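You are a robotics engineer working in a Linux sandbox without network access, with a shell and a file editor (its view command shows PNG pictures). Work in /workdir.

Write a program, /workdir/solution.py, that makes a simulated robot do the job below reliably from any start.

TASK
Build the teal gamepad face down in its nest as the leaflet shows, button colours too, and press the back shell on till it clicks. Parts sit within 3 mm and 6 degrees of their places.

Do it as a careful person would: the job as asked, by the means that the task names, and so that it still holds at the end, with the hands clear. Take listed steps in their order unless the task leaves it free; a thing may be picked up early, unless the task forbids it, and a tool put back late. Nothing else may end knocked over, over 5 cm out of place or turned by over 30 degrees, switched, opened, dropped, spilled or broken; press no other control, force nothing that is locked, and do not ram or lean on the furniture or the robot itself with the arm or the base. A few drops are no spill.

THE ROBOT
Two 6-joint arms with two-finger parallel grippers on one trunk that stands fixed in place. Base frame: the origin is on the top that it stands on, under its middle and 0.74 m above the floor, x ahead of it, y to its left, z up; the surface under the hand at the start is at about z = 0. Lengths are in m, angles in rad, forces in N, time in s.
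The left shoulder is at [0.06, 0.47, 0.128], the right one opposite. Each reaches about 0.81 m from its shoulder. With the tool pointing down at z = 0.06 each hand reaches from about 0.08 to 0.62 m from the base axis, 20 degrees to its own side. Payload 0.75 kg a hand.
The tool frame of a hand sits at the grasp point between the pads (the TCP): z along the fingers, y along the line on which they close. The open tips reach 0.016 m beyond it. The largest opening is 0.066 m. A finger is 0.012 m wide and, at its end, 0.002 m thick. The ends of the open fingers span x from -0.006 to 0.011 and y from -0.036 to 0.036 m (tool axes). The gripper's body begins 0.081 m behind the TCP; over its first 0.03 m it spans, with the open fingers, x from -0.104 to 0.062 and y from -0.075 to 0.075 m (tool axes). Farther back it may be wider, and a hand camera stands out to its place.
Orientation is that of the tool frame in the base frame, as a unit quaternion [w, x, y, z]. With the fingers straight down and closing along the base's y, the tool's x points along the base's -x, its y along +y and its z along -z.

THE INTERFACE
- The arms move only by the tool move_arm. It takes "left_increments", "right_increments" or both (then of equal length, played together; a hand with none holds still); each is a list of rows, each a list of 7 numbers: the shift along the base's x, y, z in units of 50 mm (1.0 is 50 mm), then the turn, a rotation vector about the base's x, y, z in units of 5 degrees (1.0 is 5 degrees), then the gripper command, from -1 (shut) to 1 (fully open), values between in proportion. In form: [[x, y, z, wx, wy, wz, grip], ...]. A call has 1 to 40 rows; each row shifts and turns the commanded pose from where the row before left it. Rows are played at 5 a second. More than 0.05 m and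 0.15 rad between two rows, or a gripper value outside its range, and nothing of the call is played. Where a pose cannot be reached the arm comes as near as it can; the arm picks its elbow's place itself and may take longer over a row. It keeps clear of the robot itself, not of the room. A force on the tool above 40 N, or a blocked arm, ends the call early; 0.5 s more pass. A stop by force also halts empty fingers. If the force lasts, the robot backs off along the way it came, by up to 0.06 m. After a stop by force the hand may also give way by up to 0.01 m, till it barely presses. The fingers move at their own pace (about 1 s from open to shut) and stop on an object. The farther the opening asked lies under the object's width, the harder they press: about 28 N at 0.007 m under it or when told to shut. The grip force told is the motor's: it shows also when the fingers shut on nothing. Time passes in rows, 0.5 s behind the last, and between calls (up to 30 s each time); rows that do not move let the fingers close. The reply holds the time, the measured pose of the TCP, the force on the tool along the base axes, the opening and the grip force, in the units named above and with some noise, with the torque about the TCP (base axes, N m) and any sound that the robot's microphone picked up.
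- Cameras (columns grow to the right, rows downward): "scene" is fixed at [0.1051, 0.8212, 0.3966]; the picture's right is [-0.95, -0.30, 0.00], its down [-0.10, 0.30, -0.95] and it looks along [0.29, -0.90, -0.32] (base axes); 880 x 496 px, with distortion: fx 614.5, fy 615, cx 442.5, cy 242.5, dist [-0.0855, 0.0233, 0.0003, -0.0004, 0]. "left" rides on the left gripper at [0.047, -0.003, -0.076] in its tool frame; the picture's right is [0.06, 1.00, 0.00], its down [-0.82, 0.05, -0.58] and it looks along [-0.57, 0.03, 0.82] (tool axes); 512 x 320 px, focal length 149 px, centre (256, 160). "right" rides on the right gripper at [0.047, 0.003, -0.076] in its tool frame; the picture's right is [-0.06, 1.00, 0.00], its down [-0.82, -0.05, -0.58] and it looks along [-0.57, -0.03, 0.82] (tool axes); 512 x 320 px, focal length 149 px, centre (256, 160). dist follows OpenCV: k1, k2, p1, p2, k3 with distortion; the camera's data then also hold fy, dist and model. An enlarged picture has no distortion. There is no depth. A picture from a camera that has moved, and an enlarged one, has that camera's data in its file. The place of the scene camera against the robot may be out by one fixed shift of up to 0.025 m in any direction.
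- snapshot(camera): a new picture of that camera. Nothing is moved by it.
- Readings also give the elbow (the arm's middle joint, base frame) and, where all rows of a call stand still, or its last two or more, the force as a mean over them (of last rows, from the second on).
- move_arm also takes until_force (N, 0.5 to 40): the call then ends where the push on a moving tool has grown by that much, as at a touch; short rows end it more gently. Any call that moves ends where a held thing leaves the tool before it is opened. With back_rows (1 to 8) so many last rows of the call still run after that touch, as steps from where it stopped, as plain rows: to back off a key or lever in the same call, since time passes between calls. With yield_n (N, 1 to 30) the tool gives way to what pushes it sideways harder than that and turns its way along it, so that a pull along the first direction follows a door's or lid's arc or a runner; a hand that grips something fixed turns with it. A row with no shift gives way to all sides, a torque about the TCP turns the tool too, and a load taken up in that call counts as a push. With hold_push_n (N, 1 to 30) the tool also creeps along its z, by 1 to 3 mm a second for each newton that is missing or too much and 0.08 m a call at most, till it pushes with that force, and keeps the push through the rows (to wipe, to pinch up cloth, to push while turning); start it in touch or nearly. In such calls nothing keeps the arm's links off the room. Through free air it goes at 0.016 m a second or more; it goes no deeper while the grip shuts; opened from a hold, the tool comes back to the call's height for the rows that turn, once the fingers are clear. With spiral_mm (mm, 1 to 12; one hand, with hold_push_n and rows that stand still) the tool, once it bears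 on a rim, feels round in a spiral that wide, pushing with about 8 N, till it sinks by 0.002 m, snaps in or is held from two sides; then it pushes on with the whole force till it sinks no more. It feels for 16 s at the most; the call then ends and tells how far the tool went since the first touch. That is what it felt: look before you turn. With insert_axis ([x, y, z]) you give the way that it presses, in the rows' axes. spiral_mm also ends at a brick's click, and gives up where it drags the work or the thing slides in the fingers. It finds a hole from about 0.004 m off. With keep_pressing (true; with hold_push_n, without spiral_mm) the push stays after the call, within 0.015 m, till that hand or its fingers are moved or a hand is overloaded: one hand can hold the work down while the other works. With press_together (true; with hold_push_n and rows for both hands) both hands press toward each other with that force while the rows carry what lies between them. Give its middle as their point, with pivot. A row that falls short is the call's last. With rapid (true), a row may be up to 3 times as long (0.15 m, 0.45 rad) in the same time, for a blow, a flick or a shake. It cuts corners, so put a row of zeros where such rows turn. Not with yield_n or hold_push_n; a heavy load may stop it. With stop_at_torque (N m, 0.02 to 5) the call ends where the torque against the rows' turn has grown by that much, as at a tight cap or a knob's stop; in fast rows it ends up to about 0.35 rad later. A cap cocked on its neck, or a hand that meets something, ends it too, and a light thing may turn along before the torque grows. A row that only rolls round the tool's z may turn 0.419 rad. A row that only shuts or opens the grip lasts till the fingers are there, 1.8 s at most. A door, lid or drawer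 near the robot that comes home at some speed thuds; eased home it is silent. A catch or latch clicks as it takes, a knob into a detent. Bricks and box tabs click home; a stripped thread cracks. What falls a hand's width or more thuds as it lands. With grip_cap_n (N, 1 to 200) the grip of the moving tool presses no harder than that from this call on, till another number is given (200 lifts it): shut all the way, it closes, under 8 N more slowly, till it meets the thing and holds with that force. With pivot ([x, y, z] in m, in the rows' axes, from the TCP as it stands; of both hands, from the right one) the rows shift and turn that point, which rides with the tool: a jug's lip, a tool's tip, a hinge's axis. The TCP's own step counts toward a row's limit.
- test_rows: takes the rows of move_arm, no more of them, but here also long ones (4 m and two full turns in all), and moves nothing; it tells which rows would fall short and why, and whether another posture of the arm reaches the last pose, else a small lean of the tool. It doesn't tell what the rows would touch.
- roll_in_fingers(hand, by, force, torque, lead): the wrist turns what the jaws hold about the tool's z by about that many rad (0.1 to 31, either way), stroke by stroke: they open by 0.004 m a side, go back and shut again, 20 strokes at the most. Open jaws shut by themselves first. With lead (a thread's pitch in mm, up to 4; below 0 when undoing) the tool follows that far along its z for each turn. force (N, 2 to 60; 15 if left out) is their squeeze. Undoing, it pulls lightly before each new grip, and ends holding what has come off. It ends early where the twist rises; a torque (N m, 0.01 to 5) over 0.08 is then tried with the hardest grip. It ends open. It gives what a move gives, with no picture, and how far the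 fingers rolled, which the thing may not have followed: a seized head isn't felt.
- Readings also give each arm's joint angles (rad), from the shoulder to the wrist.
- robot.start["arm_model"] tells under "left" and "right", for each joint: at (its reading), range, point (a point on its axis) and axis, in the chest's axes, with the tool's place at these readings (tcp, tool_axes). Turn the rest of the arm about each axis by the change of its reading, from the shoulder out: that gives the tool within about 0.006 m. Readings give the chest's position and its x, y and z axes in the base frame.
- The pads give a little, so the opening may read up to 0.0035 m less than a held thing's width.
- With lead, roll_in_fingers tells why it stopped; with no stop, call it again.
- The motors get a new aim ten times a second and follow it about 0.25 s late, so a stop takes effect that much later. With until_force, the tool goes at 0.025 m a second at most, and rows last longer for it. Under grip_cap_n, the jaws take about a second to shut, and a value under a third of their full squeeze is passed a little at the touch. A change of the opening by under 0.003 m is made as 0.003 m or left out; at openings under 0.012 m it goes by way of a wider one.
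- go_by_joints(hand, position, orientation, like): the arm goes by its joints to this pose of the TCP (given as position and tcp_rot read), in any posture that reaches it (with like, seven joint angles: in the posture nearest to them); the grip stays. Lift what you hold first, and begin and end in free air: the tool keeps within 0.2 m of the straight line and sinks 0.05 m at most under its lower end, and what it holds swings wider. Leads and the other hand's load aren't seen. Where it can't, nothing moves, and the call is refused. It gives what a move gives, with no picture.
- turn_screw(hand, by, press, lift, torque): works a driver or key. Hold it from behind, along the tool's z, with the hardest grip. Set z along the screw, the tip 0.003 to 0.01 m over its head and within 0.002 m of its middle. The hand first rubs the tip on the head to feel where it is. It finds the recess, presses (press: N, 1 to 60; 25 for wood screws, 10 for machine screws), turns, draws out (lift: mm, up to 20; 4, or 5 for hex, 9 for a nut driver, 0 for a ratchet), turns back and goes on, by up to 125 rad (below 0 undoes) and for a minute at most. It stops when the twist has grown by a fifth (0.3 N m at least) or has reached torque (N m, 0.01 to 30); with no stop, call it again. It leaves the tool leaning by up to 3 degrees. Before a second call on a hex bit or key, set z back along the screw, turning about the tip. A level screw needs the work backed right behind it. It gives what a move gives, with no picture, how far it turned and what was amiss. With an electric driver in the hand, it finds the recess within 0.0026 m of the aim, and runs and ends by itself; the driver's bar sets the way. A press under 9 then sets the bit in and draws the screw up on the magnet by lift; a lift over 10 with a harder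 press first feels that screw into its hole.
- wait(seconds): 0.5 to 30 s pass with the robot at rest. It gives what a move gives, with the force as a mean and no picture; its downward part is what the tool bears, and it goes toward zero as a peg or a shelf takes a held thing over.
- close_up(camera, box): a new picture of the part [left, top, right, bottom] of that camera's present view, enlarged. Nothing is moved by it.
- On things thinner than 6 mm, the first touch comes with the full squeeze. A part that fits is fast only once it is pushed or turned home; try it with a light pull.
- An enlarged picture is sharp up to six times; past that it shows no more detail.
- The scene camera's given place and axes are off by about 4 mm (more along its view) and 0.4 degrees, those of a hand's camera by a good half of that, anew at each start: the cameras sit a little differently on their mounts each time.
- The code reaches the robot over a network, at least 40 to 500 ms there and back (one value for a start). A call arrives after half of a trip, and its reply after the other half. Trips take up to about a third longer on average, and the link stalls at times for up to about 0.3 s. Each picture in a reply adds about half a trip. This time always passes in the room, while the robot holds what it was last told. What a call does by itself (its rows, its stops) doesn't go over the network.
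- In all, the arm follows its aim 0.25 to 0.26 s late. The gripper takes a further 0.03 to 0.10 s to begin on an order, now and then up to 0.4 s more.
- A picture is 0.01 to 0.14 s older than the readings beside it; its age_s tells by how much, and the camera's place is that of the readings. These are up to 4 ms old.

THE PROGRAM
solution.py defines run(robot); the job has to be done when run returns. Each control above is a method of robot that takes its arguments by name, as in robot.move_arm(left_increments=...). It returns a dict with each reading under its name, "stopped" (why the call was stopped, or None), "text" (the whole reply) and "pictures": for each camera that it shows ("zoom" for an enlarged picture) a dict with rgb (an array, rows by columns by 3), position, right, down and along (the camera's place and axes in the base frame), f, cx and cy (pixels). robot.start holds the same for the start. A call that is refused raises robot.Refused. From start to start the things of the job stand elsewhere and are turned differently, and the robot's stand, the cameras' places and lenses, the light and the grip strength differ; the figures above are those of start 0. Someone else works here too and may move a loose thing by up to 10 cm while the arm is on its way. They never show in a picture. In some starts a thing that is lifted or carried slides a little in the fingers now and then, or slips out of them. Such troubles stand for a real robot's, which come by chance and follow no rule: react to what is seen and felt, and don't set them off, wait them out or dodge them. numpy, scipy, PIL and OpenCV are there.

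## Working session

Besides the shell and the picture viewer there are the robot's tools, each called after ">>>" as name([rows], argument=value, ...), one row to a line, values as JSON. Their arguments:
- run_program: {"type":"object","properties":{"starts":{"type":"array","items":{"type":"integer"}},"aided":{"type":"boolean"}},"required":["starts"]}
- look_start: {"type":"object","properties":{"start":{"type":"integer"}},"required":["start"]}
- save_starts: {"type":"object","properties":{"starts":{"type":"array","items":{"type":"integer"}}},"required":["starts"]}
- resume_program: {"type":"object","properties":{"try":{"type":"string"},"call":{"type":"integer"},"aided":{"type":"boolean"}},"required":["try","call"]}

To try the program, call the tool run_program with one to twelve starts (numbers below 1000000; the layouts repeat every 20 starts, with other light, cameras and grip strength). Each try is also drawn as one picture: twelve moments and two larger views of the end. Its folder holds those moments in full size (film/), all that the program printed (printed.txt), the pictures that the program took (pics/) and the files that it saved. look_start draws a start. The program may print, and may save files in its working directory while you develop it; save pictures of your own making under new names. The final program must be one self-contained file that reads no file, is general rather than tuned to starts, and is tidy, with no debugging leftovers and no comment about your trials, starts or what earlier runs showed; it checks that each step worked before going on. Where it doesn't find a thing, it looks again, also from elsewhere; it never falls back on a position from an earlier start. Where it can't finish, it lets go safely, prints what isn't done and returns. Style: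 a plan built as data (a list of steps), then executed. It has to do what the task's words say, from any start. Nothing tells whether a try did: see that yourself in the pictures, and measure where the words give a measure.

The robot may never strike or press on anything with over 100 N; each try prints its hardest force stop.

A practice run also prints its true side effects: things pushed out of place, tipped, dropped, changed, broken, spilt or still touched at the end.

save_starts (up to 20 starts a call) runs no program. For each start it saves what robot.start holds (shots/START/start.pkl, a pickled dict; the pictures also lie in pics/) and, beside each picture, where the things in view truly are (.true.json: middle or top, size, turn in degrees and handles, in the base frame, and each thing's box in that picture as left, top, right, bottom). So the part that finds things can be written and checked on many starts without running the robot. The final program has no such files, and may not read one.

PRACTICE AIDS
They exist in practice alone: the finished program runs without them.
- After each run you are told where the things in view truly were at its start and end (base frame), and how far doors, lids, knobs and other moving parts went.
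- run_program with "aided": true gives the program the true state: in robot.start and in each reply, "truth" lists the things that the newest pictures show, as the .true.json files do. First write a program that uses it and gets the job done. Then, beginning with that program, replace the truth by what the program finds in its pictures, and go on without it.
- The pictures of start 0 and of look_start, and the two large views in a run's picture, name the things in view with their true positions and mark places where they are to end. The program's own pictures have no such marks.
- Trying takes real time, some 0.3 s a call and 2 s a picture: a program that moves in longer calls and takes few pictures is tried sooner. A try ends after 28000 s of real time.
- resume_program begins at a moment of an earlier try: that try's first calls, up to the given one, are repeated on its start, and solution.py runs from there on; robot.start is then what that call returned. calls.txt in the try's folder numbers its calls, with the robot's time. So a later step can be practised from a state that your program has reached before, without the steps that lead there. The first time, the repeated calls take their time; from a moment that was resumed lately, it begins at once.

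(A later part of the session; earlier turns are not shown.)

```bash
cd /workdir; ls; ls dev; ls runs | tail; wc -l src/*; cat dev/build.sh
```

```text
dev
mont.py
pics
runs
shots
solution.py
src
start0
v
a1.py
a2.py
a3.py
a4.py
an1.py
an2.py
an3.py
ba.pkl
ba.py
base0.py
build.sh
dr.py
dsh.py
dv.py
dvm.py
e1.py
e10.py
e2.py
e3.py
e4.py
e5.py
e6.py
e7.py
e8.py
e9.py
ed.py
exp_hand.py
ins.py
j1.py
j10.py
j2.py
j3.py
j4.py
j5.py
j6.py
j7.py
j8.py
j9.py
kin.py
lv.py
mf.py
mf1.py
mf2.py
mf3.py
old_p6.py
pf.py
q.py
q1.py
rect.py
replay.py
res.sh
seg.sh
show.py
src_015
src_018
src_019
src_021
src_024
st.py
t1.py
t10.py
t11.py
t12.py
t13.py
t14.py
t15.py
t16.py
t17.py
t18.py
t19.py
t2.py
t20.py
t3.py
t4.py
t5.py
t6.py
t7.py
t8.py
t9.py
wrap.py
x1.py
x2.py
x3.py
x4.py
x5.py
x_drop.py
024_start70
024_start75
025_start100
025_start101
025_start102
025_start103
025_start104
025_start105
025_start106
025_start107
   198 src/p1_geometry.py
   218 src/p2_models.py
   348 src/p3_vision.py
   263 src/p4_arms.py
   411 src/p5_planning.py
   193 src/p6_bench.py
   493 src/p7_job.py
  2124 total
#!/bin/bash
# build.sh [experiment.py]  -> dev solution ; build.sh final -> clean solution
cd /workdir
if [ "$1" = final ]; then cat src/p*.py > solution.py; else cat src/p*.py dev/wrap.py $1 > solution.py; fi
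python3 -m py_compile solution.py && rm -rf __pycache__
```

```bash
cd /workdir; cat src/p1_geometry* src/p2_models*
```

```text
"""Build the teal gamepad in its nest, as its leaflet shows.

Lengths are in mm. A pose is a 4x4 matrix in the base frame. Every part has a small
model (convex pieces and edges) that is fitted to enlarged hand camera pictures. The
arms are calibrated on the front shell, grasps are planned against a height map of the
bench, and each part is measured in the fingers before it is set in and checked after.
"""
from copy import copy
from dataclasses import dataclass, replace
from functools import lru_cache
from itertools import chain, permutations, product

import cv2
import numpy as np
from scipy.interpolate import CubicSpline
from scipy.optimize import least_squares
from scipy.spatial import ConvexHull
from scipy.spatial.transform import Rotation

X, Y, Z = np.eye(3)


class Trouble(Exception):
    """A step did not work out; the message says how."""


# ----------------------------------------------------------------------------- geometry

def pose_of(shift=(0, 0, 0), turn=(0, 0, 0)):
    """The pose with this shift and rotation vector (rad); both may be stacks."""
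    shift, turn = np.broadcast_arrays(np.asarray(shift, float), np.asarray(turn, float))
    pose = np.zeros(shift.shape[:-1] + (4, 4))
    turns = Rotation.from_rotvec(turn.reshape(-1, 3).copy()).as_matrix()
    pose[..., :3, :3] = turns.reshape(shift.shape[:-1] + (3, 3))
    pose[..., :3, 3] = shift
    pose[..., 3, 3] = 1
    return pose


def turned(axis, degrees):
    return pose_of(turn=np.radians(np.asarray(degrees, float))[..., None] * axis)


def pose_from_axes(axes, place):
    """The pose whose x, y and z axes are the given (rounded) rows."""
    u, _, v = np.linalg.svd(np.array(axes, float).T)
    pose = pose_of(place)
    pose[:3, :3] = u @ v
    return pose


inv = np.linalg.inv


def apply(pose, points):
    return np.asarray(points, float) @ pose[:3, :3].T + pose[:3, 3]


def unit(v):
    return v / np.maximum(np.linalg.norm(v, axis=-1, keepdims=True), 1e-9)


def norm(v):
    return float(np.linalg.norm(v))


def moved(pose, step):
    """The pose shifted by step[:3] and turned about its own origin by step[3:], in base axes."""
    new = pose_of(pose[:3, 3] + step[:3], step[3:])
    new[:3, :3] = new[:3, :3] @ pose[:3, :3]
    return new


def raised(pose, height, up=Z):
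    return pose_of(height * up) @ pose


def gap(pose, start):
    """The step that moves start to pose."""
    turn = Rotation.from_matrix(pose[:3, :3] @ start[:3, :3].T).as_rotvec()
    return np.r_[pose[:3, 3] - start[:3, 3], turn]


def spun_like(pose, other):
    """The pose, turned about its own z so that its x points as the other's does."""
    return pose @ turned(Z, heading_of(other[:3, 0] @ pose[:3, :3]))


def tilt_of(pose):
    return np.degrees(np.arccos(np.clip(pose[..., 2, 2], -1, 1)))


def heading_of(direction):
    return np.degrees(np.arctan2(direction[1], direction[0]))


def angle_about(axis, a, b):
    """The signed angle from a to b, seen along the axis."""
    along = (a @ axis) * (b @ axis)
    return np.arctan2(np.cross(a, b) @ axis, (a * b).sum(-1) - along)


def grid(xs, ys, z=0.0):
    return np.array([(x, y, z) for x in xs for y in ys], float)


def circle(radius, centre=(0, 0), corners=40):
    angle = np.arange(corners) * 2 * np.pi / corners
    return np.c_[np.cos(angle), np.sin(angle)] * radius + centre


def rectangle(half_x, half_y, centre=(0, 0)):
    return np.array([(1, 1), (-1, 1), (-1, -1), (1, -1)]) * [half_x, half_y] + np.array(centre, float)


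def plus_sign(reach, half, centre=(0, 0)):
    arm = np.array([(reach, -half), (reach, half), (half, half)], float)
    quarter = np.array([(0, 1), (-1, 0)])
    return np.vstack([arm @ np.linalg.matrix_power(quarter, k) for k in range(4)]) + centre


def rings_of(outline, levels):
    """Copies of a counter-clockwise outline, one for each (inset, height)."""
    along = unit(np.roll(outline, -1, 0) - outline)
    out = np.c_[along[:, 1], -along[:, 0]]
    before = np.roll(out, 1, 0)
    mitre = (out + before) / (1 + (out * before).sum(1, keepdims=True))
    return np.array([np.c_[outline - inset * mitre, np.full(len(outline), z)] for inset, z in levels])


class Solid:
    """A convex piece; `coloured` tells whether it shows its part's colour."""

    def __init__(self, points, coloured=True):
        points = np.reshape(points, (-1, 3)).astype(float)
        hull = ConvexHull(points)
        self.points = points[hull.vertices]
        self.planes = np.unique(hull.equations.round(4), axis=0)
        self.coloured = coloured

    def span(self, origin, rays):
        """Where origin + t * ray enters and leaves the piece; it enters later if it misses."""
        slope = rays @ self.planes[:, :3].T
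        slope = np.where(abs(slope) < 1e-9, 1e-9, slope)
        t = -(origin @ self.planes[:, :3].T + self.planes[:, 3]) / slope
        return np.where(slope < 0, t, -np.inf).max(-1), np.where(slope > 0, t, np.inf).min(-1)


def prism(outline, low, high, coloured=True):
    return Solid(rings_of(outline, [(0, low), (0, high)]), coloured)


def colour_key(rgb):
    """Weights of red, green and blue that answer to this colour and not to grey."""
    chroma = np.array(rgb, float) - np.mean(rgb)
    return unit(chroma)


LIGHT = np.ones(3) / 3
EDGE = np.dtype([("at", float, 3), ("along", float, 3), ("upper", float, 3), ("lower", float, 3),
                 ("key", float, 3), ("signed", bool), ("ridge", bool)])


def edges_of(outline, levels, key, ridges=(), signed=True, outlines=True, spacing=1.2):
    """Sample points on the edges of a body lofted through the levels.

    An edge counts where it is part of the body's outline, and the rings named in `ridges`
    also wherever the face above them shows. Across a signed edge the key falls outward.
    """
    rings = rings_of(outline, levels)
    forward = np.roll(rings, -1, 1) - rings
    upward = rings[1:] - rings[:-1]
    sides = unit(np.cross(forward[:-1], upward))
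    faces = np.concatenate([[-Z + 0 * rings[0]], sides, [Z + 0 * rings[0]]])
    lines = [(rings[k], forward[k], faces[k + 1], faces[k], k in ridges)
             for k in range(len(rings)) if outlines or k in ridges]
    if outlines:
        lines += [(rings[k], upward[k], np.roll(sides[k], 1, 0), sides[k], False) for k in range(len(sides))]
    samples = []
    for starts, runs, uppers, lowers, ridge in lines:
        for start, run, upper, lower in zip(starts, runs, uppers, lowers):
            count = max(1, round(norm(run) / spacing))
            samples += [(start + run * (k + 0.5) / count, unit(run), upper, lower, key, signed, ridge)
                        for k in range(count)]
    return np.array(samples, EDGE)


def marking(outline, height, key, spacing=1.2):
    """The border of a flat patch that faces up."""
    return edges_of(outline, [(0, height)], key, ridges=[0], outlines=False, spacing=spacing)


def turned_over(edges):
    """The edges after half a turn about x."""
    edges = edges.copy()
    for field in ("at", "along", "upper", "lower"):
        edges[field] *= (1, -1, -1)
    return edges


# ------------------------------------------------------------------------------- models

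@dataclass(eq=False)
class Model:
    """The shape and looks of a thing, with its origin in the middle of its underside."""
    solids: list
    edges: np.ndarray
    colour: object = None       # (hue, hue tolerance, least saturation), "dark" or "light"
    bold_print: object = None   # points on the print that tells the ends of a symmetric thing apart

    def __post_init__(self):
        self.points = np.vstack([solid.points for solid in self.solids])
        self.middle = (self.points.min(0) + self.points.max(0)) / 2
        self.radius = np.linalg.norm(self.points - self.middle, axis=1).max()
        self.surface = np.vstack([self.points, self.edges["at"][::4]])
        self.footing = np.vstack([self.middle + (self.points[::len(self.points) // 40 + 1] - self.middle) * k for k in (0.3, 0.65, 1)])
        tinted = np.vstack([solid.points for solid in self.solids if solid.coloured])
        self.spot = (tinted.min(0) + tinted.max(0)) / 2     # the middle of the coloured pieces
        self.area = ConvexHull(tinted[:, :2]).volume

    def corners(self, pose, spare):
        """Points around the thing, for framing a picture."""
        low, high = self.points.min(0) - spare * (X + Y), self.points.max(0) + spare * (X + Y)
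        return apply(pose, np.vstack([grid((low[0], high[0]), (low[1], high[1]), z) for z in (low[2], high[2])]))


BOARD_HALF = np.array([130.0, 310.0])
BOARD_TOP, PEDESTAL_TOP, STAND_TOP = 6.0, 14.0, 32.0
FLOOR, RIM, PCB_SEAT, TAB_TOP = 27.0, 35.0, 36.0, 44.0
LID_SEAT = 36.5                             # where the back shell rests until it is pressed home
PCB_THICK, FRAME_TOP, STICK_LENGTH, STEM_LENGTH = 1.6, 5.55, 25.0, 9.0
LABEL = np.array([-7.0, 0.0, 17.55])        # the middle of the label on the back shell
CLUSTER, CROSS_HOLE = np.array([0.0, 48.0]), np.array([0.0, -48.0])
BUTTON_HOLES = {"far": (13, 48), "left": (0, 61), "near": (-13, 48), "right": (0, 35)}
CUPS = [(-51, 65), (-51, -65)]
HALF_OUTLINE = np.array([
    (24.11, 0), (24.16, 11.57), (24.65, 24.49), (26.72, 34.36), (28.64, 45.34), (26.87, 56.14),
    (22.04, 64.51), (13.03, 71.19), (-0.87, 76.2), (-14.76, 78.94), (-32.63, 81.66), (-50.55, 82.71),
    (-61.41, 81.74), (-68.88, 78.06), (-74.04, 68.67), (-70.37, 59.32), (-62.05, 52.3), (-51.92, 46.98),
    (-42.18, 41.08), (-35.6, 33.44), (-34.3, 22.49), (-33.99, 10.58), (-34.17, 0)])
BUTTON_COLOURS = {"red": ((200, 25, 25), (0, 14, 0.55)), "yellow": ((230, 180, 10), (47, 12, 0.6)),
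                  "green": ((25, 160, 65), (138, 20, 0.5)), "blue": ((20, 80, 200), (219, 16, 0.55))}
TEAL = (177, 14, 0.45)


def gamepad_outline(corners):
    loop = np.vstack([HALF_OUTLINE, HALF_OUTLINE[-2:0:-1] * [1, -1], HALF_OUTLINE[:1]])
    length = np.r_[0, np.cumsum(np.linalg.norm(np.diff(loop, axis=0), axis=1))]
    return CubicSpline(length, loop, bc_type="periodic")(np.arange(corners) * length[-1] / corners)


def gamepad_pieces(levels):
    """A body with the gamepad's outline, as a waist and two handles of three pieces each."""
    outline = gamepad_outline(160)
    rings = rings_of(outline, [(inset + 0.4, z) for inset, z in levels])
    x, y = outline.T
    regions = [abs(y) < 25]
    for out in (y, -y):
        regions += [(out > 21) & (out < 38), (out > 34) & (x > -43), (out > 34) & (x < -38)]
    return [Solid(rings[:, region]) for region in regions]


def front_shell_model():
    """The front shell; its frame is also the work board's, with z = 0 on the bench."""
    holes = [circle(5.6, centre, 24) for centre in BUTTON_HOLES.values()]
    holes += [circle(10.2, (-17, y), 32) for y in (20, -20)] + [plus_sign(13.27, 4.77, CROSS_HOLE)]
    edges = [marking(hole[::-1], FLOOR, LIGHT, 2) for hole in holes]
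    edges.append(marking(gamepad_outline(220), RIM, LIGHT, 3))
    return Model(gamepad_pieces([(0, FLOOR - 3), (0, FLOOR)]), np.concatenate(edges), "light")


def shell_fittings():
    """What stands on the front shell's floor, and the nest around it."""
    def wall(outline, thickness, top):
        rings = rings_of(outline, [(0, FLOOR), (thickness, FLOOR), (0, top), (thickness, top)])
        return [Solid(rings[:, [k - 1, k]]) for k in range(len(outline))]

    solids = wall(gamepad_outline(56), 2.2, RIM) + [prism(circle(2, CLUSTER, 8), FLOOR, 35.5),
                                                   prism(circle(3, (-25.5, 0), 8), FLOOR, PCB_SEAT)]
    for side in (1, -1):
        solids += wall(circle(13.5, (-51, 65 * side), 12), 1.8, 33)
        solids += [prism(circle(3.5, (13, 24 * side), 8), FLOOR, PCB_SEAT),
                   prism(circle(2, (13, 24 * side), 8), PCB_SEAT, 43)]
        for half, (x, y), low, high in [((1, 4), (25, 43), FLOOR, TAB_TOP), ((4, 1.5), (-21, 76), FLOOR, TAB_TOP),
                                        ((3.5, 2.5), (-44.5, 46), FLOOR, TAB_TOP), ((3, 6), (32, 45), 0, 33),
                                        ((8, 3.5), (-24, 84), 0, 33), ((3, 5.5), (-78, 68), 0, 33)]:
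            solids.append(prism(rectangle(*half, (x, y * side)), low, high))
    return solids


def board_fittings():
    """The work board with its handles, the pads' pedestals and the main board's stands."""
    solids = [prism(rectangle(*BOARD_HALF), 0, BOARD_TOP)]
    solids += [prism(rectangle(54, 5, (0, y)), BOARD_TOP, 44) for y in (300, -300)]
    solids += [prism(circle(12, (-45, y), 12), BOARD_TOP, PEDESTAL_TOP) for y in (190, 250)]
    solids += [prism(rectangle(23, 4, (80, y)), BOARD_TOP, STAND_TOP) for y in (-140, -230)]
    return solids


def button_model(name):
    rgb, colour = BUTTON_COLOURS[name]
    levels = [(2.6, 0), (1.52, 1.2), (1.52, 9), (0.06, 9), (0.06, 13)]
    solids = [Solid(rings_of(circle(7, corners=24), part)) for part in (levels[:3], levels[3:])]
    return Model(solids, edges_of(circle(7), levels, colour_key(rgb), ridges=[4], spacing=0.8), colour)


def cross_model(lifted):
    """A disc on four arms; the arms stand out from their shadow only once it is lifted."""
    solids = [prism(circle(15, corners=24), 9, 13), prism(rectangle(12.75, 4.25), 0, 9),
              prism(rectangle(4.25, 12.75), 0, 9), prism(circle(2, corners=12), 13, 17)]
    nub = edges_of(circle(2, corners=20), [(0, 13), (0, 16)], LIGHT, signed=False, spacing=0.6)
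    edges = [edges_of(circle(15, corners=72), [(0, 9), (0, 13)], LIGHT, ridges=[1], signed=False), nub[nub["at"][:, 2] < 16]]
    if lifted:
        edges.append(edges_of(plus_sign(12.73, 4.23), [(0, 0.3), (0, 9)], -LIGHT, spacing=0.5))
    return Model(solids, np.concatenate(edges), "dark")


def pad_model():
    key = colour_key((140, 190, 215)) + LIGHT / 2
    edges = [edges_of(circle(17.5, corners=72), [(0, 0), (0, 3)], key, ridges=[1]),
             marking(circle(2.5, corners=20)[::-1], 3.1, key)]
    return Model([prism(circle(17.5, corners=24), 0, 3)], np.concatenate(edges), (196, 12, 0.17))


def motor_model():
    """A steel can under a brass weight that lies toward x."""
    key = colour_key((190, 140, 30))
    angle = np.radians(np.linspace(-103.5, 103.5, 21))
    weight = 8.8 * np.c_[np.cos(angle), np.sin(angle)]
    can = [(1, 0), (0, 1), (0, 15), (1, 16)]
    edges = [edges_of(circle(11, corners=48), can, LIGHT, ridges=[0, 2, 3], signed=False),
             edges_of(weight, [(0, 16.6), (0, 20.8)], key, ridges=[1], spacing=0.9),
             marking(circle(1.1, corners=10)[::-1], 21.1, key)]
    solids = [Solid(rings_of(circle(11, corners=24), can), False), prism(weight, 16.6, 20.8)]
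    return Model(solids, np.concatenate(edges), (41, 14, 0.5))


def main_board_model():
    """The main board, with z = 0 on its underside; the thumbsticks hang below."""
    key = colour_key((105, 30, 135))
    plate, frame = rectangle(24, 60), rectangle(17.4, 27.4, (-4.5, 0))
    edges = [edges_of(plate, [(0, 0), (0, PCB_THICK)], key, spacing=2.5),
             edges_of(frame, [(0, PCB_THICK), (0, FRAME_TOP)], -key, spacing=2.5)]
    solids = [prism(plate, 0, PCB_THICK)]
    walls = rings_of(frame, [(0, PCB_THICK), (2, PCB_THICK), (0, FRAME_TOP), (0.7, FRAME_TOP)])
    solids += [Solid(walls[:, [k - 1, k]], False) for k in range(4)]
    for side in (1, -1):
        edges += [marking(circle(2.2, (19, 24 * side), 10)[::-1], PCB_THICK, key),
                  marking(rectangle(5, 5, (-4, 41 * side))[::-1], PCB_THICK + 0.5, key, 2.5),
                  turned_over(marking(circle(2.2, (19, 24 * side), 10)[::-1], 0, key)),
                  turned_over(marking(circle(8.5, (-11, 20 * side), 24)[::-1], STICK_LENGTH - 1, key, 2.5))]
        solids += [prism(rectangle(2.5, 3.5, (-19.5, 54 * side)), PCB_THICK, 5, False),
                   prism(rectangle(5, 5, (-4, 41 * side)), PCB_THICK, PCB_THICK + 0.5, False),
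                   prism(rectangle(8, 8, (-11, 20 * side)), -7, 0, False),
                   prism(circle(8.5, (-11, 20 * side), 12), -STICK_LENGTH, -21, False),
                   prism(circle(4, (-11, 20 * side), 8), -21, -7, False)]
    solids.append(prism(rectangle(3.5, 5, (21, 0)), PCB_THICK, 4.8, False))
    return Model(solids, np.concatenate(edges), (282, 24, 0.2))


def battery_model():
    """Only its top looks light; the sides mirror the bench. The maker's name lies toward x."""
    outline = rectangle(14.8, 24.75)
    edges = edges_of(outline, [(0, 0.8), (0, 8.5)], LIGHT, ridges=[1], signed=False)
    name = grid(np.linspace(4, 10, 13), np.linspace(-16, 16, 65), 9).reshape(13, 65, 3)
    return Model([prism(rectangle(15, 25), 0, 8.2, False), prism(outline, 8.2, 9)], edges, "light", name)


def back_shell_model():
    key = colour_key((10, 150, 145))
    profile = [(0.4, 0), (0.4, 7), (1.5, 11.4), (3.4, 14.5), (6.6, 17.1), (10.5, 18)]
    edges = [edges_of(gamepad_outline(160), profile, key, spacing=4),
             marking(rectangle(9.47, 20.57, LABEL[:2])[::-1], LABEL[2], key, 2)]
    return Model(gamepad_pieces(profile), np.concatenate(edges), TEAL)


LEAFLET_LEAN = turned(Y, -62)
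DIAMOND = np.array([230.0, 51.0, 0.0])      # the middle of the four buttons in the second panel
DIAMOND_SPOTS = {"far": (8, -2), "left": (1.1, 9.9), "near": (-7.5, 1.5), "right": (-1.5, -9.5)}


def leaflet_model():
    """The sheet, with x up along it from the middle of its foot, known by its view from above."""
    drawing = pose_of((64, -101, 0)) @ np.diag([0.667, 0.667, 1, 1])
    edges = [marking(0.667 * gamepad_outline(120) + drawing[:2, 3], 0, -LIGHT, 3),
             marking(rectangle(150, 210, (150, 0)), 0, LIGHT, 12)]
    return Model([Solid(apply(drawing, solid.points)) for solid in gamepad_pieces([(0, -1), (0, 0)])],
                 np.concatenate(edges), (172, 16, 0.45))


def leaflet_stand():
    return [Solid(np.vstack([grid((0, 300), (-210, 210), -0.5), grid((91,), (-210, 210), -170)]))]


def finger_points(opening, side, backs):
    """Corners of one finger at these distances from its tip, in the hand's frame.

    That frame has the tool's axes, and its origin midway between the very tips.
    """
    return np.array([[(x, side * (opening / 2 + y), -back) for x, y in
                      [(4.6 + 0.215 * back, 0.085 * back), (4.6 + 0.215 * back, 1.8 + 0.41 * back),
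                       (-4.6 - 0.335 * back, 1.8 + 0.5 * back), (-4.6 - 0.335 * back, 0.085 * back)]]
                     for back in backs])


@lru_cache(None)
def fingers_model(opening):
    """Both fingers, with the edges near their tips that stand out against the bench."""
    samples, solids = [], []
    for side in (1, -1):
        tip, low, high, root = finger_points(opening, side, (0, 22, 35, 88))
        solids += [Solid([tip, root]), prism(rectangle(22, 24, (-7, side * (opening / 2 + 38))), -80, -46)]
        for start, end in [(tip[3], tip[0]), (tip[1], low[1]), (high[3], tip[3])]:
            samples += [(start + (end - start) * k, -side * unit(end - start), X - Z, -X + Z, -LIGHT, True, False)
                        for k in np.linspace(0.12, 0.88, 16)]
    return Model(solids, np.array(samples, EDGE))
```

```bash
cd /workdir; cat src/p3_vision*
```

```text
# ------------------------------------------------------------------------------- vision

class View:
    """A picture with its camera's pose, and the things that may hide others in it."""

    def __init__(self, picture, camera, balance, fingers):
        self.rgb = picture["rgb"].astype(np.float32) * balance.astype(np.float32)
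        self.f, self.centre = picture["f"], np.array([picture["cx"], picture["cy"]])
        self.size = np.array(self.rgb.shape[1::-1])
        self.camera = camera
        self.fingers = self.covers = fingers        # lists of (solids, pose)
        self.blurs = {}

    def among(self, things):
        """The same view, knowing of these things as well."""
        def shows(points):
            pixels = self.project(points)
            return (pixels.max(0) > 0).all() and (pixels.min(0) < self.size).all()

        view = copy(self)
        view.covers = self.fingers + [([s for s in solids if shows(apply(pose, s.points))], pose) for solids, pose in things]
        return view

    def project(self, points):
        local = apply(inv(self.camera), points)
        return local[..., :2] / np.maximum(local[..., 2:], 1.0) * self.f + self.centre

    def scale_at(self, point):
        """Pixels per mm."""
        return self.f / max((point - self.camera[:3, 3]) @ self.camera[:3, 2], 1.0)

    def point_at(self, pixel, height):
        """Where the line of sight through a pixel meets a level plane."""
        ray = self.camera[:3, :3] @ np.r_[(np.asarray(pixel) - self.centre) / self.f, 1]
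        return self.camera[:3, 3] + ray * (height - self.camera[2, 3]) / min(ray[2], -1e-3)

    def inside(self, pixels, margin=2):
        return ((pixels > margin) & (pixels < self.size - margin)).all(-1)

    def sample(self, pixels, blur=0, image=None):
        if image is None:
            if blur not in self.blurs:
                self.blurs[blur] = cv2.GaussianBlur(self.rgb, (0, 0), blur) if blur else self.rgb
            image = self.blurs[blur]
        at = (pixels - 0.5).astype(np.float32)
        return cv2.remap(image, at[..., 0], at[..., 1], cv2.INTER_LINEAR, borderMode=cv2.BORDER_REPLICATE)

    def blocked(self, points, things, near=0.0, far=1.0):
        """Which lines of sight meet one of the things between these fractions of the way."""
        hit = np.zeros(len(points), bool)
        for solids, pose in things:
            eye = apply(inv(pose), self.camera[:3, 3])
            rays = apply(inv(pose), points) - eye
            for solid in solids:
                enter, leave = solid.span(eye, rays)
                hit |= (enter < leave) & (enter < far) & (leave > near)
        return hit

    def silhouette(self, solids, pose, shrink=1.0, corner=(0, 0), shape=None, whole=False):
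        """A picture that is 1 where the coloured pieces (or all of them) show."""
        image = np.zeros(shape or self.rgb.shape[:2], np.uint8)
        points = [apply(pose, solid.points) for solid in solids]
        eye = self.camera[:3, 3]
        order = sorted(range(len(solids)), key=lambda k: -norm(points[k].mean(0) - eye))
        for k in order:
            pixels = np.clip(self.project(points[k]) / shrink - corner - 0.5, -4000, 4000)
            hull = cv2.convexHull(np.round(pixels * 8).astype(np.int32))
            cv2.fillConvexPoly(image, hull, int(whole or solids[k].coloured), shift=3)
        return image

    def covered(self):
        mask = np.zeros(self.rgb.shape[:2], np.uint8)
        for solids, pose in self.fingers:
            mask |= self.silhouette(solids, pose, whole=True)
        return cv2.dilate(mask, np.ones((3, 3), np.uint8)) > 0

    def share(self, model, pose):
        """How much of a thing is in the picture and not hidden by others."""
        points = apply(pose, model.surface)
        return (self.inside(self.project(points)) & ~self.blocked(points, self.covers, far=0.99)).mean()

    def right_way_round(self, model, pose):
        """The pose, or its half turn if the bold print shows on the other side."""
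        def ink(turned_pose):
            patch = self.sample(self.project(apply(turned_pose, model.bold_print))).mean(2) + 1
            return 1 - np.mean(patch / cv2.dilate(patch, np.ones((7, 7), np.uint8)))

        return pose if model.bold_print is None else max(pose @ turned(Z, [0, 180]), key=ink)

    def grain(self, blur):
        """For each pixel, the doubled direction of the edge there as a vector of length 0 to 1."""
        image = 16 * np.sqrt(cv2.GaussianBlur(self.rgb, (0, 0), blur))
        dx, dy = (cv2.Sobel(image, -1, *order, scale=blur / 8) for order in ((1, 0), (0, 1)))
        xx, yy, xy = ((a * b).sum(2) for a, b in ((dx, dx), (dy, dy), (dx, dy)))
        return np.dstack([xx - yy, 2 * xy]) * (~self.covered() / (xx + yy + 20))[..., None]

    def likeness(self, model):
        """From -1 to 1 for each pixel: how much it looks like the model's colour."""
        rgb = cv2.GaussianBlur(self.rgb, (0, 0), 0.8)
        hue, saturation, value = cv2.split(cv2.cvtColor(rgb, cv2.COLOR_RGB2HSV))
        free = ~self.covered()
        if model.colour in ("dark", "light"):
            window = 5 * model.radius * self.scale_at(self.point_at(self.size / 2, 0))
            shrink = min(1, 21 / window)
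            plain = np.where(free & (saturation < 0.3), value, np.median(value[free])).clip(0, 255).astype(np.uint8)
            ground = cv2.medianBlur(cv2.resize(plain, None, fx=shrink, fy=shrink, interpolation=cv2.INTER_AREA), 21)
            ratio = np.log((value + 5) / (cv2.resize(ground, tuple(self.size)) + 5.0))
            score = (-ratio - 0.25) / 0.2 if model.colour == "dark" else (ratio - 0.12) / 0.1
            score = np.minimum(score, (0.2 * value + 12 - saturation * value) / 5)
        else:
            middle, tolerance, least = model.colour
            least = max(least, min(np.percentile(saturation[free], 25), 0.2) + 0.09)    # the bench has a tint of its own
            score = np.minimum((tolerance - abs((hue - middle + 180) % 360 - 180)) / 4, (saturation - least) / 0.06)
            score = np.minimum(score, (saturation * value - 10) / 4)
        return np.where(free, np.clip(score, -1, 1), 0).astype(np.float32)


def visible_edges(model, pose, view):
    """The model's edge samples that the view shows, and for each a direction across it.

    A crease, with both its faces in view, shows by its shading alone; next to the outline it is left out.
    """
    edges = model.edges.copy()
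    sight = apply(inv(pose), view.camera[:3, 3]) - edges["at"]
    facing = np.array([(edges[face] * unit(sight)).sum(1) for face in ("upper", "lower")])
    (upper, lower), crease = facing > 0, edges["ridge"] & (facing > 0.12).all(0)
    edges["key"][crease], edges["signed"][crease] = LIGHT, False
    keep = crease | (upper != lower) & (upper | ((edges["upper"] * edges["lower"]).sum(1) > -0.99))
    edges, upper, sight = edges[keep], upper[keep], sight[keep]
    across = np.cross(edges["along"], np.where(upper[:, None], edges["upper"], -edges["lower"]))
    aside = unit(np.cross(edges["along"], sight))
    aside *= np.sign((aside * across).sum(1, keepdims=True))
    beside = apply(pose, edges["at"] + 0.3 * aside + 0.8 * unit(sight))
    keep = view.inside(view.project(beside), 3)
    keep &= ~view.blocked(beside, [(model.solids, pose)] + view.covers)
    keep &= ~view.blocked(apply(pose, edges["at"] - 0.5 * aside + 1.5 * unit(sight)), view.covers)
    if model.colour == "dark":
        behind = view.blocked(apply(pose, edges["at"] + aside), [(model.solids, pose)] + view.fingers, far=9)
        keep &= ~(behind & edges["signed"])
    return edges[keep], aside[keep]


def match_edges(edges, aside, pose, view, reach):
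    """For each edge sample: its normal in the picture, the edge found along it, and its strength."""
    pixels = view.project(apply(pose, edges["at"]))
    along = unit(view.project(apply(pose, edges["at"] + 0.1 * edges["along"])) - pixels)
    normal = np.c_[-along[:, 1], along[:, 0]]
    normal *= np.sign(((view.project(apply(pose, edges["at"] + 0.1 * aside)) - pixels) * normal).sum(1))[:, None]
    pace = max(0.5, reach / 10)
    offsets = np.arange(-np.ceil(reach / pace) - 3, np.ceil(reach / pace) + 4) * pace
    line = pixels[:, None] + normal[:, None] * offsets[:, None]
    profile = sum(view.sample(line + k * pace * along[:, None], int(pace)) for k in (-3, 0, 3)) / 3
    brightness = np.clip(profile.mean((1, 2)) / 90, 0.45, 1)
    profile = (profile * edges["key"][:, None]).sum(2) / brightness[:, None]
    fall = profile[:, :-4] - profile[:, 4:]
    fall = np.where(edges["signed"][:, None], fall, abs(fall))
    offsets = offsets[2:-2]
    peak = (fall[:, 1:-1] >= fall[:, :-2]) & (fall[:, 1:-1] > fall[:, 2:])
    merit = peak * np.sqrt(np.maximum(fall[:, 1:-1], 0)) * np.exp(-0.5 * (offsets[1:-1] / reach) ** 2)
    best, rows = merit.argmax(1) + 1, np.arange(len(edges))
    before, top, after = (fall[rows, best + k] for k in (-1, 0, 1))
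    offset = offsets[best] + pace * 0.5 * (before - after) / np.minimum(before - 2 * top + after, -1e-6)
    strength = np.clip((top - 3) / 9, 0, 1) * (merit.max(1) > 0)
    return normal, pixels + normal * np.clip(offset, -2 * reach, 2 * reach)[:, None], strength


FINE = (2.5, 1.5, 1, 0.6, 0.5)      # reaches of a fit that starts close
INDEPENDENT = 15                    # neighbouring edge samples err alike, so all together count as this many


@dataclass
class Fit:
    pose: np.ndarray
    quality: float = 0.0    # the share of the edges in view that were found where the model has them
    count: int = 0          # edge samples in view
    score: float = 0.0      # the quality, together with how well the colour fits

    @property
    def found(self):
        return self.quality * self.count


def belief(pose, shift, turn, axes=np.eye(3)):
    """A prior on a pose: spreads in mm and degrees, along and about the given axes (columns)."""
    weights = np.zeros((6, 6))
    weights[:3, :3] = axes.T / np.broadcast_to(shift, 3)[:, None]
    weights[3:, 3:] = axes.T / np.radians(np.broadcast_to(turn, 3))[:, None]
    return pose, weights.T @ weights


def refine(model, pose, view, reaches, prior):
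    """Fit the model's edges to a view, looking as far (mm) as each reach says in turn."""
    expected, firmness = prior
    for reach in reaches:
        edges, aside = visible_edges(model, pose, view)
        if len(edges) < 8:
            return Fit(pose)
        scale = view.scale_at(apply(pose, model.middle))
        span = max(2.0, reach * scale)
        normal, target, strength = match_edges(edges, aside, pose, view, span)
        spread = max(0.5, span / 5)
        for _ in range(5):
            points = apply(pose, edges["at"])
            miss = ((target - view.project(points)) * normal).sum(1)
            local = apply(inv(view.camera), points)
            slope = np.c_[normal, -(normal * local[:, :2]).sum(1) / local[:, 2]] * view.f / local[:, 2:]
            slope = slope @ view.camera[:3, :3].T
            slope = np.c_[slope, np.cross(points - pose[:3, 3], slope)]
            weight = strength / (1 + (miss / spread) ** 2) / spread ** 2 * min(1, INDEPENDENT / len(edges))
            pull = slope.T @ (weight * miss) - firmness @ gap(pose, expected)
            pose = moved(pose, np.linalg.solve(firmness + slope.T @ (slope * weight[:, None]), pull))
    found = np.minimum(1, 2 * strength) * (abs(miss) < max(0.8, 0.2 * scale))
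    return Fit(pose, found.mean(), len(edges))


def overlap(model, pose, view, likeness, area):
    """How well the model accounts for a patch of its colour with this area, from 0 to 1."""
    shape = view.silhouette(model.solids, pose) > 0
    grow = max(3, int(4 * view.scale_at(apply(pose, model.middle))))
    around = (cv2.dilate(shape.astype(np.uint8), np.ones((2 * grow + 1,) * 2, np.uint8)) > 0) & ~shape
    inside, outside = ((region & (likeness > 0)).sum() / max(1, (region & (likeness != 0)).sum()) for region in (shape, around))
    return inside * (1 - outside) * min(1, 3 * shape.sum() / area)


def slide(model, poses, view, likeness, reach):
    """Slide each pose on its level, by up to `reach`, onto matching pixels; the best come first."""
    middle = np.mean([apply(pose, model.middle) for pose in poses], axis=0)
    scale = view.scale_at(middle)
    shrink = max(1.0, model.radius * scale / 32)
    small = cv2.resize(likeness, None, fx=1 / shrink, fy=1 / shrink, interpolation=cv2.INTER_AREA)
    play = int(reach * scale / shrink) + 1
    half = int(1.6 * model.radius * scale / shrink) + 2
    results = []
    for pose in poses:
        centre = apply(pose, model.middle)
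        pixel = view.project(centre)
        corner = np.round(pixel / shrink) - half
        shape = view.silhouette(model.solids, pose, shrink, corner, (2 * half, 2 * half)).astype(np.float32)
        window = cv2.warpAffine(small, np.c_[np.eye(2), play - corner], (2 * (half + play),) * 2,
                                flags=cv2.INTER_NEAREST, borderValue=-0.3)
        _, score, _, best = cv2.minMaxLoc(cv2.matchTemplate(window, shape, cv2.TM_CCORR))
        shift = view.point_at(pixel + (np.array(best) - play) * shrink, centre[2]) - centre
        results.append((score, pose_of(shift) @ pose))
    return [pose for _, pose in sorted(results, key=lambda result: -result[0])]


def snap(model, poses, view, grain, reach):
    """Slide each pose on its level, by up to `reach`, onto edges that run like its own; the best come first."""
    results = []
    for pose in poses:
        edges, _ = visible_edges(model, pose, view)
        edges = edges[::len(edges) // 100 + 1]
        shifts = grid(*[np.linspace(-reach, reach, 2 * int(min(14, reach / 0.6)) + 1)] * 2)
        at = apply(pose, edges["at"])
        x, y = unit(view.project(apply(pose, edges["at"] + 0.1 * edges["along"])) - view.project(at)).T
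        if len(edges) >= 8:
            scores = (view.sample(view.project(at + shifts[:, None]), image=grain) * np.c_[y * y - x * x, -2 * x * y]).sum(2)
            results.append((scores.mean(1).max(), pose_of(shifts[scores.mean(1).argmax()]) @ pose))
    return [pose for _, pose in sorted(results, key=lambda result: -result[0])]


def track(model, view, prior, reach, poses=None):
    """The best fit of a thing that should be within `reach` of the prior's pose, or of one of the poses."""
    expected, firmness = prior
    grain = view.grain(max(1.0, 0.3 * view.scale_at(apply(expected, model.middle))))
    starts = [(expected, FINE[3:]), (expected, FINE[1:])]
    starts += [(pose, FINE[1:]) for pose in snap(model, [expected] if poses is None else poses, view, grain, reach)[:3]]

    def merit(fit):
        step = gap(fit.pose, expected)
        return fit.quality - 0.03 * np.sqrt(step @ firmness @ step)

    return max((refine(model, pose, view, reaches, prior) for pose, reaches in starts), key=merit)


def settled(model, fit, view):
    """The fit with the thing standing level, unless the view shows that it leans."""
    axis, spot = fit.pose[:3, 2], pose_of(model.spot)
    upright = moved(fit.pose @ spot, np.r_[0, 0, 0, np.cross(axis, Z * np.sign(axis[2]))]) @ inv(spot)
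    steady = refine(model, upright, view, FINE[1:], belief(upright, 3, (0.3, 0.3, 8)))
    return replace(fit, pose=steady.pose) if abs(axis[2]) > 0.92 and steady.found > 0.88 * fit.found else fit


def blobs(likeness):
    """The middles (pixels) and areas of the patches that match."""
    _, _, stats, middles = cv2.connectedComponentsWithStats((likeness > 0).astype(np.uint8))
    return [(middle + 0.5, area) for middle, area in zip(middles[1:], stats[1:, cv2.CC_STAT_AREA]) if area >= 12]


def leaning(model, pose, degrees):
    """The pose tipped about the middle of the model's colour, in eight directions."""
    spot = pose_of(model.spot)
    return [moved(pose @ spot, np.r_[0, 0, 0, turn, 0]) @ inv(spot) for turn in circle(np.radians(degrees), corners=8)]


def detect(model, view, guesses_at, shift, turn, lean=0, landings_at=None):
    """Fits of the model to the patches of its colour in a view, the best first.

    `guesses_at` gives, for a pixel, groups of poses in which the thing might lie there. Where none
    fits well, it may stand on an edge and `lean` by about so many degrees, or lie as `landings_at` gives.
    """
    scale = view.scale_at(view.point_at(view.size / 2, 0))
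    closing = cv2.getStructuringElement(cv2.MORPH_ELLIPSE, (int(0.07 * model.radius * scale) * 2 + 1,) * 2)
    likeness = cv2.morphologyEx(view.likeness(model), cv2.MORPH_CLOSE, closing)
    grain = view.grain(max(1.0, 0.35 * scale))
    by_colour = 0.15 if model.colour == "dark" else 0.5      # shadows and gloss blur the shape of a dark thing
    coarse = [reach for reach in (6, 4, *FINE) if reach < model.radius / 4]

    def judged(pose, reaches, handicap, area):
        fit = refine(model, pose, view, reaches, belief(pose, shift, turn))
        strayed = max(0, abs(gap(fit.pose, pose)[2]) / shift[2] - 1.5)
        fit.score = (1 - by_colour) * fit.quality + by_colour * overlap(model, fit.pose, view, likeness, area)
        fit.score -= handicap + 0.05 * strayed
        fit.score *= min(1, view.share(model, fit.pose) + 0.05 + model.radius / 200)
        return fit

    fits = []
    for pixel, area in blobs(likeness):
        if not 0.05 < area / view.scale_at(view.point_at(pixel, 15)) ** 2 / model.area < 4:
            continue
        tried = []
        for handicap, poses in guesses_at(pixel):
            for group in halves(slide(model, poses, view, likeness, 0.6 * model.radius)):
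                for reach in (0.25, 0.1):
                    group = slide(model, group[:max(3, len(group) // 2)], view, likeness, reach * model.radius)
                tried.append(judged(group[0], coarse, handicap, area))
                for pose in snap(model, group[:3], view, grain, min(9, 0.6 * model.radius))[:1]:
                    tried.append(judged(pose, FINE if model.radius > 40 else FINE[2:], handicap, area))
        if landings_at:
            landings = slide(model, landings_at(pixel), view, likeness, 0.3 * model.radius)
            tried += [judged(pose, coarse, 0.05, area) for pose in landings[:10 + len(landings) // 60]]
        best = best_of(tried)
        if lean and best.score > 0.45 and best.quality < 0.8:
            best = best_of([best] + [judged(pose, coarse[-4:], 0.05, area) for pose in leaning(model, best.pose, lean)])
        fits.append(best)
    return sorted((fit for fit in fits if fit.count), key=lambda fit: -fit.score)


def best_of(fits):
    return max(fits, key=lambda fit: fit.score, default=Fit(np.eye(4)))


def halves(poses):
    """The poses that head as the first one does, and those that head the other way."""
    groups = [[pose for pose in poses if (pose[:3, 0] @ poses[0][:3, 0] > 0) == alike] for alike in (True, False)]
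    return [group for group in groups if group]
```

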